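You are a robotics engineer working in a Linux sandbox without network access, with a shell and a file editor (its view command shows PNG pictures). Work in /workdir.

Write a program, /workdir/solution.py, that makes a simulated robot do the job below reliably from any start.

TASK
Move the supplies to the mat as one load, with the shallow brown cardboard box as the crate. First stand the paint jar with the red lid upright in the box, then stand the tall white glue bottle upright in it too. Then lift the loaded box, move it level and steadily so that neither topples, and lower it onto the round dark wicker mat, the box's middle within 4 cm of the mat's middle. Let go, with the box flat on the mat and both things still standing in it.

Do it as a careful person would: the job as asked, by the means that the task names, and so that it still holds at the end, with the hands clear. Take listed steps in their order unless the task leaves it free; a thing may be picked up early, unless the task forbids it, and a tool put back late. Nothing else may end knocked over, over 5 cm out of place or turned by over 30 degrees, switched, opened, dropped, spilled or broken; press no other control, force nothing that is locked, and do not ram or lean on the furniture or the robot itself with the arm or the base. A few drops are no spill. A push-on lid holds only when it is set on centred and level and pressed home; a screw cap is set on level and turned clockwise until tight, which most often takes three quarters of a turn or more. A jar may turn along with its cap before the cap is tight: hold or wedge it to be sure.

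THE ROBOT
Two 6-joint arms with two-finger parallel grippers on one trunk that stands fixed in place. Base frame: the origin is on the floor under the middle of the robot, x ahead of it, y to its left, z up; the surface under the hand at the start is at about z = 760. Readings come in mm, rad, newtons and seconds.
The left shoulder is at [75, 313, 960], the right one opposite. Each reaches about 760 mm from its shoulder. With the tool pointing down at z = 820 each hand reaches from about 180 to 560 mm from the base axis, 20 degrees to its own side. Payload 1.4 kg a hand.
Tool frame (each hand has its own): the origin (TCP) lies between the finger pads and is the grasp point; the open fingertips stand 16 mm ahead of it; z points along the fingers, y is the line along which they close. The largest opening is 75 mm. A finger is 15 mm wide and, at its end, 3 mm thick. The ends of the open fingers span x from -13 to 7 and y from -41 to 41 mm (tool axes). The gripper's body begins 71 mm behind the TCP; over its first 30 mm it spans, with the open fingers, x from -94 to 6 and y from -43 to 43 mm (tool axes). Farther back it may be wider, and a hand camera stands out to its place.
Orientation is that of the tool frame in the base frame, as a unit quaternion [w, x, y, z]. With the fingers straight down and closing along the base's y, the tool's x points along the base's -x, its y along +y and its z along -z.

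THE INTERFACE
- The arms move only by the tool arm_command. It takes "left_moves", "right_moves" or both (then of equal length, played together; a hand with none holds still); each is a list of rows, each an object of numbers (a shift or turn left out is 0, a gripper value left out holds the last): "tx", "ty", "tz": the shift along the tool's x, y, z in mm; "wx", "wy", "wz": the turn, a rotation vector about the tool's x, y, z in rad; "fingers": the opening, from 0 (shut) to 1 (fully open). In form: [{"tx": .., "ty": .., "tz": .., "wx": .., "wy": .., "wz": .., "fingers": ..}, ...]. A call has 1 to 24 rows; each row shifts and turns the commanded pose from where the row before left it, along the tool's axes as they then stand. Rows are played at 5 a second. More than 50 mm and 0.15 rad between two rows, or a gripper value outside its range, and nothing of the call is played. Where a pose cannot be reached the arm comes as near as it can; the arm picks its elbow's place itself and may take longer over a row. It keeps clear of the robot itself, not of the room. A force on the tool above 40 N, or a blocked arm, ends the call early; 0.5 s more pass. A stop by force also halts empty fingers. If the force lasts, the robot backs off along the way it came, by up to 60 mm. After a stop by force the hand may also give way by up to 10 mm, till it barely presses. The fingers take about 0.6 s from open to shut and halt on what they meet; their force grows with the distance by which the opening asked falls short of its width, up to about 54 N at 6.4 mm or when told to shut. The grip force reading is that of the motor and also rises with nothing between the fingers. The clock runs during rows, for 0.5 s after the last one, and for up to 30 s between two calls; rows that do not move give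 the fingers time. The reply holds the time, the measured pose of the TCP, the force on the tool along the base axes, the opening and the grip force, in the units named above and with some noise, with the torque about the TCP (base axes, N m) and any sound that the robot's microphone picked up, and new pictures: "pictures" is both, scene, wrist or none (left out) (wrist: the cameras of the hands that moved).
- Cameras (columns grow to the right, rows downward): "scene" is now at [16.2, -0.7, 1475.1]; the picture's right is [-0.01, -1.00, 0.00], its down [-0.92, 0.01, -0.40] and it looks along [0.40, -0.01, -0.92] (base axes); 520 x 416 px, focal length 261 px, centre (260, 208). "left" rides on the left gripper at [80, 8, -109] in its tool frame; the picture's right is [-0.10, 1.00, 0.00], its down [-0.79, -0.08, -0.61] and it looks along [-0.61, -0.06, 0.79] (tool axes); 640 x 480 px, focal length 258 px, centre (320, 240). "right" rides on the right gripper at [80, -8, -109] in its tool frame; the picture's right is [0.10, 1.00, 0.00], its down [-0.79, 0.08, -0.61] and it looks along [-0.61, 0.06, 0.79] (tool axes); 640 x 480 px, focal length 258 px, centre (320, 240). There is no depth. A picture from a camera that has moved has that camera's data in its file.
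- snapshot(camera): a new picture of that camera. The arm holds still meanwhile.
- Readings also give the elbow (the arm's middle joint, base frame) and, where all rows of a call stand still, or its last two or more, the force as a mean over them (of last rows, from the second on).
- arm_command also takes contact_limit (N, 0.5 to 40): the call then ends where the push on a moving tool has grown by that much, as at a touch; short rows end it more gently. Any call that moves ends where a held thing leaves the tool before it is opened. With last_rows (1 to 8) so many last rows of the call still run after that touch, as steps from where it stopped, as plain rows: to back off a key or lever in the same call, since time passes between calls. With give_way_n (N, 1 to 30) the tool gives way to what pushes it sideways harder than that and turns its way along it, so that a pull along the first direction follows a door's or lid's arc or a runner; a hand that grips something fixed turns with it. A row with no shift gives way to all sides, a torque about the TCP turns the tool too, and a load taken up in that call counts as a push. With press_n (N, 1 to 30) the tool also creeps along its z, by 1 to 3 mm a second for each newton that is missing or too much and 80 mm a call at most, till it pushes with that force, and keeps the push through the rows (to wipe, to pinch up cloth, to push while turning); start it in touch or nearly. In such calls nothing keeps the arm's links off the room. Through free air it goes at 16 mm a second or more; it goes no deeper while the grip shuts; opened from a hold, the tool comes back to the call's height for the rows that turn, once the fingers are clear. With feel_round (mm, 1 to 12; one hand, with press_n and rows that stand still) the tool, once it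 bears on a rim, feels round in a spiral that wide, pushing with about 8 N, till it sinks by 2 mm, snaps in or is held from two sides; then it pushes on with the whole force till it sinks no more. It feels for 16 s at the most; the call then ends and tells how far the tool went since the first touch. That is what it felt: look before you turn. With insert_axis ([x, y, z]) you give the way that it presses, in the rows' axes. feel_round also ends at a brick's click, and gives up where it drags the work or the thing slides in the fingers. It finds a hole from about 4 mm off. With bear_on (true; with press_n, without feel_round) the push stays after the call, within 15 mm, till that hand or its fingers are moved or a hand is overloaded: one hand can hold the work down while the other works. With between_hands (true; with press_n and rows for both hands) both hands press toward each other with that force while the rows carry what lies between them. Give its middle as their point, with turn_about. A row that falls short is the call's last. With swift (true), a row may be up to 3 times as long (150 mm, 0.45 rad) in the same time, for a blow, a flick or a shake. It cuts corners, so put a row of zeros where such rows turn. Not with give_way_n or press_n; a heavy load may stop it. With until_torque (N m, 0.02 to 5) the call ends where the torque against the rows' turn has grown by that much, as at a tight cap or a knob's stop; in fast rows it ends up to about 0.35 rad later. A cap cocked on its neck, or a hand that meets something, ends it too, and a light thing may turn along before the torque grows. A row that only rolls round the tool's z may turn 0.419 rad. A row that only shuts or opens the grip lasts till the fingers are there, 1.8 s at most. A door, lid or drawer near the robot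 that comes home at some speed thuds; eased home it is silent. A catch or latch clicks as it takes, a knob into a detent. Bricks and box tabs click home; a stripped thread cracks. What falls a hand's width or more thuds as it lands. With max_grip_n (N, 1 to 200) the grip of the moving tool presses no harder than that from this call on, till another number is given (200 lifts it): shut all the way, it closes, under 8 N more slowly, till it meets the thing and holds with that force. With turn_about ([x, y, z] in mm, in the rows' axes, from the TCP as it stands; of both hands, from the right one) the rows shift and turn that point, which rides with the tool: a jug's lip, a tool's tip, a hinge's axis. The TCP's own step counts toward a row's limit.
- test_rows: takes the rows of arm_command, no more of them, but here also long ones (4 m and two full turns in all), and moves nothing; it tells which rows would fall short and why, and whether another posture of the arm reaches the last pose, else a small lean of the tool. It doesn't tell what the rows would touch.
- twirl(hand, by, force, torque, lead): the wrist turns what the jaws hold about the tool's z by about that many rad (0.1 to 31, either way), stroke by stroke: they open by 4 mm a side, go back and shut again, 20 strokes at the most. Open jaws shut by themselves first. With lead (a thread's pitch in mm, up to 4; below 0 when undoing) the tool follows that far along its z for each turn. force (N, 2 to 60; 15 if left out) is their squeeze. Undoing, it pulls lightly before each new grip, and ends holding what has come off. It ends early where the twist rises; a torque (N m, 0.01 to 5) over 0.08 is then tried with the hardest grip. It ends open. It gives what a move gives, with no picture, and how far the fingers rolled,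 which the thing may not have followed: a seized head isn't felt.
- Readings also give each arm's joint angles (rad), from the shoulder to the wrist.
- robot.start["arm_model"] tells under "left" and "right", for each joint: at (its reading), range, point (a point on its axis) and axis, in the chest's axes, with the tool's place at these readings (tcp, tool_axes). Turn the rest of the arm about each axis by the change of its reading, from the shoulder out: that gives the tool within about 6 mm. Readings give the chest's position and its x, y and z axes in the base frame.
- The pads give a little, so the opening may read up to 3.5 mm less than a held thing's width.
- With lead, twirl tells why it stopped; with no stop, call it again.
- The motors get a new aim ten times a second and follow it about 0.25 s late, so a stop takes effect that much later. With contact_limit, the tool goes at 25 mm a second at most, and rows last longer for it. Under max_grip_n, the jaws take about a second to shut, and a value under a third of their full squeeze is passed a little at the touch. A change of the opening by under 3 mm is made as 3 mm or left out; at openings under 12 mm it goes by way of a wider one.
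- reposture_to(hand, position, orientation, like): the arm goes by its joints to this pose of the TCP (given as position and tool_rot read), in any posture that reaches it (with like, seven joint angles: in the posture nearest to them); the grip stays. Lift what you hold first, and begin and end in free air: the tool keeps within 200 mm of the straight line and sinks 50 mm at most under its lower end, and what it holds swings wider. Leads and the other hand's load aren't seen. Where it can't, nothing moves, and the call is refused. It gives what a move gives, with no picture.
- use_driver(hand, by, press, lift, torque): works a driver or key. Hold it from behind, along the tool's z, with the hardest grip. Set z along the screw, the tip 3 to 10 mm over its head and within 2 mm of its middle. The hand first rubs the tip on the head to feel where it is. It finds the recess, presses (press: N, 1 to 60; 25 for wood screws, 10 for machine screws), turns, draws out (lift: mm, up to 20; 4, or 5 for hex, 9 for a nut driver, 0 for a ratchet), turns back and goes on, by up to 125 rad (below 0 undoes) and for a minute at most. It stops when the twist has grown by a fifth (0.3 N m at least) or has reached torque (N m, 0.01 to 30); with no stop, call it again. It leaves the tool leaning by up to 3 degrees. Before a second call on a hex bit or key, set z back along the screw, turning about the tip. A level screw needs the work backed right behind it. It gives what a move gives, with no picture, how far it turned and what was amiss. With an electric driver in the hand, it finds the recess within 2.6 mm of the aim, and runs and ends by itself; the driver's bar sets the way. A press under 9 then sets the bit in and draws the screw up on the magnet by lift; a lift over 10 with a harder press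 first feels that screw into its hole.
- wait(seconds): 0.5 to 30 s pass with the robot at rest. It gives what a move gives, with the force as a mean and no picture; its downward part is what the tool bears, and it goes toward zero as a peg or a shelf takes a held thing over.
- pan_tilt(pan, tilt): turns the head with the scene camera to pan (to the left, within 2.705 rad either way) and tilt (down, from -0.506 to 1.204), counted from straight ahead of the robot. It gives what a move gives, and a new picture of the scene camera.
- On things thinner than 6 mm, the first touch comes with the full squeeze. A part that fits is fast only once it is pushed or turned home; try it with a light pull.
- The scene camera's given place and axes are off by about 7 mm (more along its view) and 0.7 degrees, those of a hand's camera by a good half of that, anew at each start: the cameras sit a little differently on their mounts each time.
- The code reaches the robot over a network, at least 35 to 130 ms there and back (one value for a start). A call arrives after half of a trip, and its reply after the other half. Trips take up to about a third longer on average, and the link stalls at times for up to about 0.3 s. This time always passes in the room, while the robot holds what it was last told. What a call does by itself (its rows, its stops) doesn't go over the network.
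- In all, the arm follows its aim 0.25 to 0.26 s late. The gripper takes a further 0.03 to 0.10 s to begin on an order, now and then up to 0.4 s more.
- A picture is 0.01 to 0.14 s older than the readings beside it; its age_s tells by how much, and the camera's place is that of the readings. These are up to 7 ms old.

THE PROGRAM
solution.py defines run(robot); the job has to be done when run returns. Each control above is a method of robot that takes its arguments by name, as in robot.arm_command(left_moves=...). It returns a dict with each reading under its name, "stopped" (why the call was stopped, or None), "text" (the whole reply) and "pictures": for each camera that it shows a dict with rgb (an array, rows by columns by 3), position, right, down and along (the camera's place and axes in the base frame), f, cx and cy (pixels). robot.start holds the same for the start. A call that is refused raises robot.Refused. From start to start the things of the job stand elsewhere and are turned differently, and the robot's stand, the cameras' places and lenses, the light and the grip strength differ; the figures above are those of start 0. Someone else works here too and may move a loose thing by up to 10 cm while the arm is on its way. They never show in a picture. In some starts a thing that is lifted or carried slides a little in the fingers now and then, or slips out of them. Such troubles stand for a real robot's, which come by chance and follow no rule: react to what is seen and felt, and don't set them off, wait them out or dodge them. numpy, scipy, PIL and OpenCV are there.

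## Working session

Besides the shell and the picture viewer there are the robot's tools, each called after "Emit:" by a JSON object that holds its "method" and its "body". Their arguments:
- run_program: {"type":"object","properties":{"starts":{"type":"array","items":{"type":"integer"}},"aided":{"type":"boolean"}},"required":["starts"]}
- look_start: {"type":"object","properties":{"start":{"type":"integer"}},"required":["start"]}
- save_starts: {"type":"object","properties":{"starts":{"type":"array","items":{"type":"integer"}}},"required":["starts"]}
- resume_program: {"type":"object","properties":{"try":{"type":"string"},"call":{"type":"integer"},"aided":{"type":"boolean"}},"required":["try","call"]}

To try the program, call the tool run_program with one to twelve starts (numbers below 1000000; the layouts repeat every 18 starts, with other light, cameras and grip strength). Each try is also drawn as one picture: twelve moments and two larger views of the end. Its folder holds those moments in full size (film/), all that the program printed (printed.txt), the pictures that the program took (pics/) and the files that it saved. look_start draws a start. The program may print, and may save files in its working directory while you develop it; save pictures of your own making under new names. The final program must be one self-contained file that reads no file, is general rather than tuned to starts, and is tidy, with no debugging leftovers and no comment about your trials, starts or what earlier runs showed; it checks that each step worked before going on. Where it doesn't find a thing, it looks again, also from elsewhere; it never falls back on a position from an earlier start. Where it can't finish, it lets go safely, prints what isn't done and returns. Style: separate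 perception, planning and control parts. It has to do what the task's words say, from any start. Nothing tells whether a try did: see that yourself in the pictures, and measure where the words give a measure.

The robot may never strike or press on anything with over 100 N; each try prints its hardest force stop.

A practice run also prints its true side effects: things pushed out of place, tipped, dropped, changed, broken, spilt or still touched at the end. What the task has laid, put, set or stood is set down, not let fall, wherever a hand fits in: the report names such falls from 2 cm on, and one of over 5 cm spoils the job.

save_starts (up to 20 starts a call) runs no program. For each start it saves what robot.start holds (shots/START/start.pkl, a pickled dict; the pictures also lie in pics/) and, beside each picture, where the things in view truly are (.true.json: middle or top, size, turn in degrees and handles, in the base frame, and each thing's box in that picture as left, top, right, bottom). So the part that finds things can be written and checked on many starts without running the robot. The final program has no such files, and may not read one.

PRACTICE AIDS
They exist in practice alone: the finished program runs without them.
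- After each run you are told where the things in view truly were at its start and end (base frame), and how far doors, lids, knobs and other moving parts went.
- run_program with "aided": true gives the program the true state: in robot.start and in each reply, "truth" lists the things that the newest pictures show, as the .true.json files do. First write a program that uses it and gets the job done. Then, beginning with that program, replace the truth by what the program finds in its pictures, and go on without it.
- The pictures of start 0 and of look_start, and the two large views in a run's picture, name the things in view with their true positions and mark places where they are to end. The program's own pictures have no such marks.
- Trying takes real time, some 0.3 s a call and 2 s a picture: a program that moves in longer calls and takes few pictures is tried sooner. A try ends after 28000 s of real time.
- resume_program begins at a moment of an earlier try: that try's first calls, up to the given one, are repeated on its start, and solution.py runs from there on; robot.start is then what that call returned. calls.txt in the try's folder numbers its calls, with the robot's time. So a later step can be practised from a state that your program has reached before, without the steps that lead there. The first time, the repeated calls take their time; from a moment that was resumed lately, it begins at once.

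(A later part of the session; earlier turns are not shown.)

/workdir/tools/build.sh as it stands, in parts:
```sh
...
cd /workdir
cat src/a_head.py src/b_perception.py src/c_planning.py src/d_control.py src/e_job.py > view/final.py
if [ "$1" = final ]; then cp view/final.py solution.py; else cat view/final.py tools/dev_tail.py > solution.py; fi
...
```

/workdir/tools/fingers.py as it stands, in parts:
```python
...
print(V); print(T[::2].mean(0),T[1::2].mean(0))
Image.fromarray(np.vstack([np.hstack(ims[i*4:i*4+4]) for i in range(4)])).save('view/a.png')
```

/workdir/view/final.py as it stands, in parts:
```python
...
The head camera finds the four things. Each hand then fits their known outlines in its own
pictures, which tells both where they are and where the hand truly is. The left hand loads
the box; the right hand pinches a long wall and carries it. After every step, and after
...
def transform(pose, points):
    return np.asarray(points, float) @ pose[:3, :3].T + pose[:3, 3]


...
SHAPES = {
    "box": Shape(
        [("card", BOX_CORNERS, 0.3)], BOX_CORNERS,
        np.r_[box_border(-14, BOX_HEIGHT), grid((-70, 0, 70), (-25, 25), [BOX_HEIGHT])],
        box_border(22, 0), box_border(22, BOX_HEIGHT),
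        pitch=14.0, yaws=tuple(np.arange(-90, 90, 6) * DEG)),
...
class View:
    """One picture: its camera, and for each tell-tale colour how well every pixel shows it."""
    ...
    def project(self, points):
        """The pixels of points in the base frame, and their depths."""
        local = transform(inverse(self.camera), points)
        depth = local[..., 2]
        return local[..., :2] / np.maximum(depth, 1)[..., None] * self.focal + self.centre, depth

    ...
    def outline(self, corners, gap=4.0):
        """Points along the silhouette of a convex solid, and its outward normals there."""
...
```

```bash
cd /workdir; for s in 1 ; do echo == $s; grep -v bias runs/007_start$s/trace.txt | grep -A32 'r grip (0' | cut -c1-190; done; grep -h 'see\*' runs/007*/trace.txt | cut -c1-250
```

```text
== 1
 82 143.6 r grip (0, 200) w 2.3/50 jar [428.  53.] y29 t0 z764 | bottle [527.  73.] y-109 t0 z764 | box [490.  60.] y0 t0 z760
 83       see mat 149/149 [ 1. -3.  0.]; box 72/75 [ 6. -4. -0.] lean [-0.3  0.1]; jar 96/98 [ 1. -6. -0.] lean [ 0.  -0.7]; bottle 1/4 lean [0.2 0. ]
 84 147.4 r bring     to [493. -28. 804.] err [ 2.5  3.  -1. ] [ 0.5 -0.3 -0.1] w 2.4/50 b1 box [493.  62.] y0 t1 z763
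 85 148.9 r bring     to [493. -28. 825.] err [ 1.7  0.9 -4.8] [ 0.3 -0.2  0.1] w 2.4/50 b1 box [491.  61.] y0 t2 z779
 86       see mat 135/137 [ 2. -3.  0.]; box 67/76 [ 6. -4. -1.] lean [-0.3  0.7]; jar 95/98 [ 3. -6. -0.] lean [-0.1  0.5]; bottle 4/5 lean [0.  0.3]
 87 151.1 r bring     to [494. -28. 827.] err [0.5 1.3 2.1] [-0.1 -0.   0.1] w 2.4/50 b1 box [490.  62.] y0 t1 z792
 88       see mat 131/133 [ 1. -3.  0.]; box 66/76 [ 7. -5. -1.] lean [-0.3  0.3]; jar 97/98 [ 5. -5. -1.] lean [-0.4 -0. ]; bottle 3/5 lean [ 0.3 -0.2]
 89 155.2 r bring     to [ 505. -105.  827.] err [0.1 0.4 2. ] [0.1 0.  0.2] w 2.4/50 b1 box [501. -16.] y0 t0 z794
 90       see mat 68/68 [ 1. -3.  0.]; box 61/75 [ 6. -6.  3.] lean [ 1.5 -1.6]; jar 96/97 [ 5. -4. -2.] lean [-0.3 -0.6]; bottle 4/5 lean [ 0.7 -0.6]
 91 157.4 r bring     to [ 504. -104.  823.] err [ 1.4 -1.3  3.5] [ 0.1  0.  -0.1] w 2.4/50 b1 box [504. -20.] y0 t2 z785
 92       see mat 68/68 [ 1. -3.  0.]; box 64/74 [ 6. -3.  7.] lean [ 2.9 -0.6]; jar 96/98 [ 4. -1. -3.] lean [-1.9  1. ]; bottle 3/5 lean [-0.7  1.1]
 93 159.6 r bring     to [ 502. -103.  821.] err [ 0.2 -0.4 -0.5] [ 0.2 -0.3 -0.3] w 2.4/50 b1 box [502. -18.] y-1 t5 z769
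 94       see mat 68/69 [ 1. -3.  0.]; box 50/54 [ 6. -4.  8.] lean [-0.1 -0.2]; jar 96/97 [ 5. -1. -2.] lean [-5.2  1.4]; bottle 3/5 lean [-3.9  1.5]
 95 163.6 r bring     to [ 514. -181.  821.] err [-1.3  0.8  0.3] [ 0.2 -0.1  0.2] w 2.4/50 b1 box [510. -91.] y0 t5 z771
 96       see mat 70/70 [ 1. -3.  0.]; box 50/55 [ 8. -7.  7.] lean [-0.3 -0.3]; jar 96/97 [ 6. -4. -2.] lean [-5.4  1.2]; bottle 2/5 lean [-3.9  1.4]
 97 167.6 r bring     to [ 525. -258.  821.] err [-1.9  0.9 -0.7] [ 0.1  0.1 -0.2] w 2.4/50 b1 box [ 521. -167.] y0 t5 z770
 98       see mat 73/76 [ 2. -4.  0.]; box 51/55 [ 7. -8.  6.] lean [-0.1 -0.4]; jar 97/98 [ 6. -5. -3.] lean [-5.2  1. ]; bottle 3/5 lean [-3.7  1.3]
 99 171.8 r bring     to [ 536. -336.  821.] err [-1.7 -0.5  3.6] [ 0.  -0.4  0.2] w 2.4/50 b1 box [ 533. -246.] y0 t6 z773
100       see mat 82/82 [ 1. -4.  0.]; box 51/55 [ 7. -6.  6.] lean [-0.7 -0.2]; jar 96/98 [ 7. -4. -3.] lean [-5.9  1.2]; bottle 2/5 lean [-4.2  1.5]
101 174.1 r bring     to [ 536. -336.  809.] err [2.5 0.4 7.1] [ 0.3 -0.6  0.3] w 2.3/50 b1 box [ 536. -247.] y0 t5 z768
102 177.1 r bring     to [ 536. -336.  797.] err [-1.7  1.5  3.2] [ 0.4  0.4 -0.3] w 2.3/50 b0 box [ 533. -246.] y0 t0 z768
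103 178.4 r release   to [ 535. -334.  794.] err [0.1 0.3 5.8] [ 0.  -0.1  0. ] w 2.3/50 b0 box [ 533. -246.] y0 t0 z768
105 181.2 r grip (38.0,) w 38.3/0 jar [ 471. -253.] y28 t0 z772 | bottle [ 569. -233.] y-109 t0 z772 | box [ 533. -246.] y0 t0 z768
106 183.2 r release   to [ 535. -334.  860.] err [-1.7  0.  -5.8] [-0.2  0.5 -0.1] w 38.3/0 b0 
107 185.3 r rise      to [ 533. -334. 1015.] err [0.2 0.  4.2] [ 0.1 -0.5  0.3] w 38.3/0 b0 
108 189.3 r survey    to [ 200. -580. 1015.] err [ 1.3 -0.3  4.2] [-0.4 -0.2  0.1] w 38.3/0 b0 
109       see mat 62/62 [ 3. -4.  0.]; box 57/58 [ 5. -5.  0.]; jar 13/15 [ 3. -3.  0.]; bottle 9/13 [ 4. -4.  0.]
PRINT done
 43       see* box 139/141 [ 4. -5.  0.]; jar 39/39 [ 1. -1.  0.]; bottle 43/61 [ 4. -5. -2.] lean [-0.2  0.4]; mat 10/15 [ -8. -76.   0.] FIRST {'mat': (9, 21), 'box': (139, 141), 'jar': (39, 39), 'bottle': (44, 61)}
 46       see* box 119/120 [ 4. -5.  0.]; jar 51/54 [ 2. -2.  0.]; bottle 47/61 [ 5. -4.  0.] lean [-0.4  0.1]; mat 16/25 [ -5. -36.   0.] FIRST {'mat': (10, 43), 'box': (119, 120), 'jar': (51, 54), 'bottle': (47, 61)}
 24       see* box 114/125 [  3. -17.   0.]; jar 50/52 [  0. -18.   1.] lean [0.  0.4] FIRST {'mat': (29, 64), 'box': (115, 125), 'jar': (50, 52), 'bottle': (0, 0)}
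 41       see* bottle 50/66 [  2. -15.   0.] FIRST {'mat': (0, 0), 'box': (29, 64), 'jar': (0, 0), 'bottle': (50, 66)}
 14       see* box 103/105 [ 7. -1.  0.]; jar 77/77 [ 5. -0.  0.]; bottle 13/17 [9. 1. 0.] FIRST {'mat': (13, 28), 'box': (103, 105), 'jar': (77, 77), 'bottle': (11, 16)}
 16       see* box 111/112 [ 7. -1.  0.]; jar 52/52 [ 6. -1. -1.] lean [-0.2  0.2]; bottle 13/14 [9. 1. 0.] FIRST {'mat': (14, 34), 'box': (111, 112), 'jar': (52, 52), 'bottle': (13, 14)}
 43       see* box 114/118 [-8.  2.  0.]; jar 79/79 [-9.  2.  0.]; bottle 7/7 FIRST {'mat': (17, 35), 'box': (115, 117), 'jar': (79, 79), 'bottle': (7, 7)}
 71       see* box 113/116 [-7.  3.  0.]; jar 18/19 [-6.  4.  0.]; bottle 50/68 [-7.  4.  0.] FIRST {'mat': (21, 43), 'box': (113, 117), 'jar': (18, 19), 'bottle': (50, 68)}
 73       see* box 108/113 [-7.  3.  0.]; bottle 66/81 [-7.  3.  0.] FIRST {'mat': (17, 37), 'box': (110, 114), 'jar': (0, 0), 'bottle': (66, 81)}
 75       see* box 109/115 [-7.  3.  0.]; bottle 67/81 [-7.  3.  0.] FIRST {'mat': (17, 37), 'box': (111, 115), 'jar': (0, 0), 'bottle': (67, 81)}
```

```bash
cd /workdir; cat > tools/show.py <<'E'
"""show.py run call call ... : fitted outlines over the pictures"""
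import sys,pickle
exec(open('view/final.py').read())
from PIL import Image
def draw(pic,info,label,scale=1):
    v=View(pic); im=pic['rgb'].copy()
    im=cv2.resize(im,None,fx=scale,fy=scale,interpolation=cv2.INTER_CUBIC)
    if info:
        v.camera=info['camera']
        for n,p in info['bodies'].items():
            for col,c,_ in (SHAPES[n].parts if n in SHAPES else []):
                pts,_=v.outline(transform(p,c),gap=5)
                if len(pts):
                    for x,y in (v.project(pts)[0]+.5)*scale-.5:
                        if abs(x)<3e3 and abs(y)<3e3: cv2.circle(im,(int(round(x)),int(round(y))),1,(0,255,0),-1)
    cv2.putText(im,label,(8,22),0,.7,(255,255,0),2)
    return im
if __name__=='__main__':
    ims=[]
    for a in sys.argv[1:]:
        if 'start' in a: L=pickle.load(open(f'runs/{a}/log.pkl','rb')); continue
        e=L[int(a)]
        for cam,pic in e[2]['pictures'].items():
            im=draw(pic,e[4] if len(e)>4 else None,a,1.0)
            c=np.zeros((480,640,3),np.uint8); c[:im.shape[0],:im.shape[1]]=im[:480,:640]; ims.append(c)
    while len(ims)%2: ims.append(ims[0]*0)
    Image.fromarray(np.vstack([np.hstack(ims[i:i+2]) for i in range(0,len(ims),2)])).save('view/a.png')
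E
python tools/show.py 007_start1 83 90 92 100
```

```text
(no output)
```

View /workdir/view/a.png

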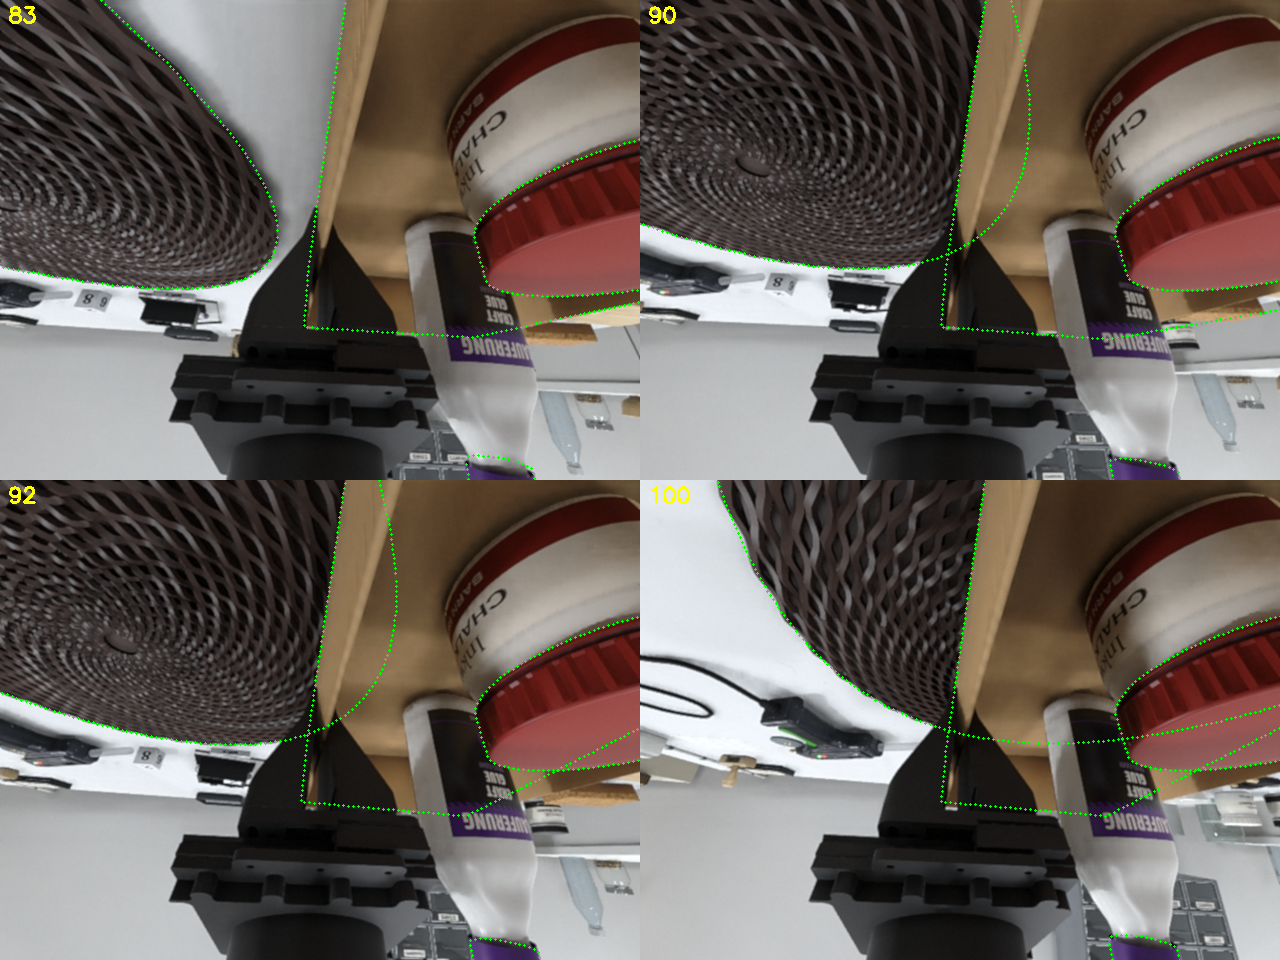

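```bash
cd /workdir; grep 'see\*' runs/007*/trace.txt | cut -c1-40; python tools/show.py 007_start0 43 007_start3 24 41 007_start6 71
```

```text
runs/007_start1/trace.txt: 43       see*
runs/007_start1/trace.txt: 46       see*
runs/007_start4/trace.txt: 24       see*
runs/007_start4/trace.txt: 41       see*
runs/007_start5/trace.txt: 14       see*
runs/007_start5/trace.txt: 16       see*
runs/007_start6/trace.txt: 43       see*
runs/007_start6/trace.txt: 71       see*
runs/007_start6/trace.txt: 73       see*
runs/007_start6/trace.txt: 75       see*
```

View /workdir/view/a.png

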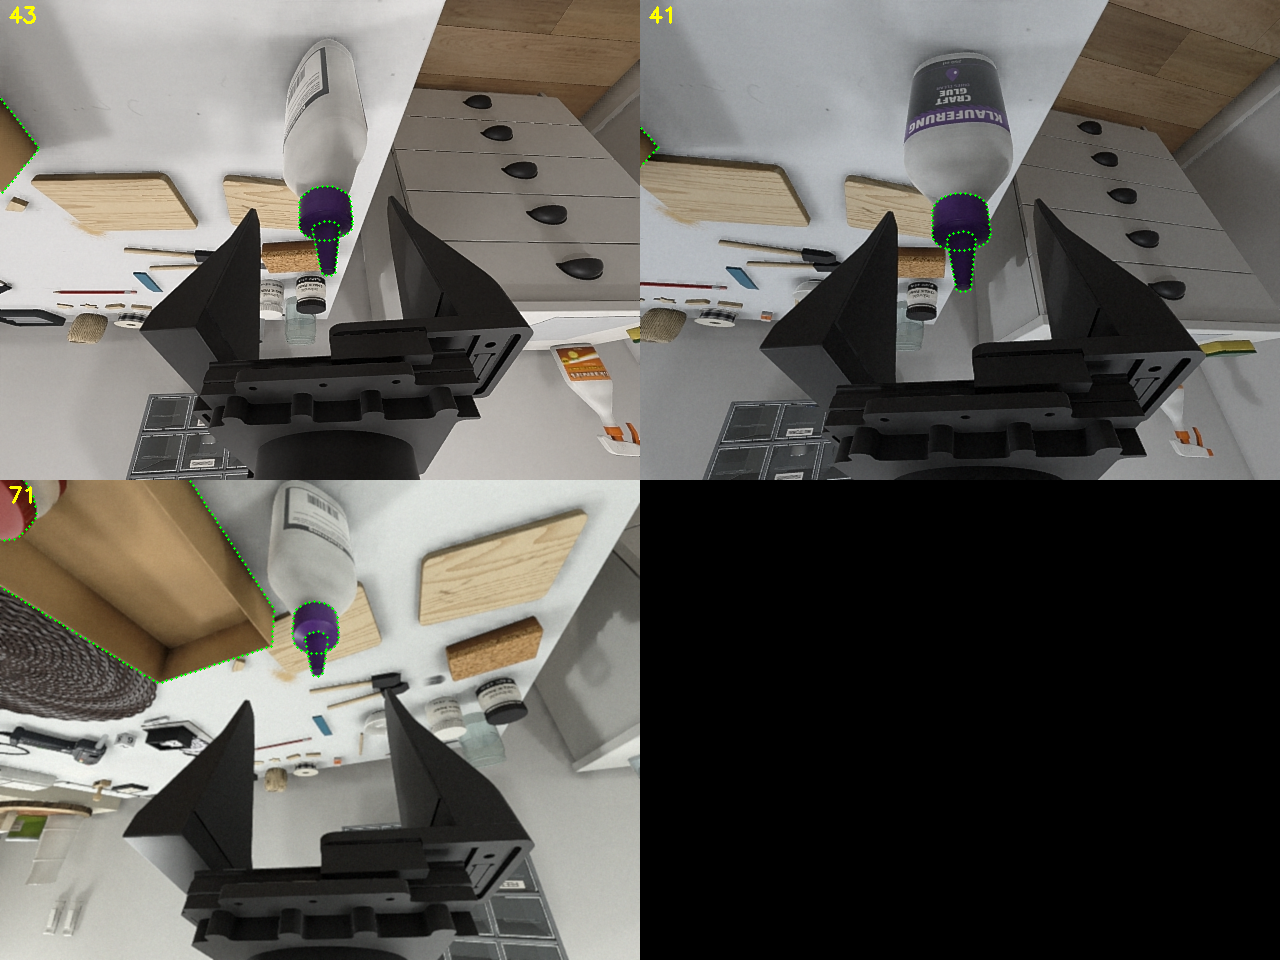

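```bash
cd /workdir; cat > tools/cls.py <<'E'
import sys,pickle
exec(open('view/final.py').read())
from PIL import Image
rows=[]
for a in sys.argv[1:]:
    if 'start' in a: L=pickle.load(open(f'runs/{a}/log.pkl','rb')); continue
    for cam,pic in L[int(a)][2]['pictures'].items():
        v=View(pic); s=v.shows
        m=np.clip(s['card'][...,None]*[200,150,0]+s['red'][...,None]*[255,0,0]+s['purple'][...,None]*[200,0,255]+s['wicker'][...,None]*[0,200,100],0,255).astype(np.uint8)
        rows.append(np.hstack([cv2.resize(x,(560,420),interpolation=cv2.INTER_AREA) for x in (pic['rgb'],m)]))
Image.fromarray(np.vstack(rows)).save('view/a.png')
E
python tools/cls.py 007_start6 71 007_start4 41 007_start1 43
```

```text
(no output)
```

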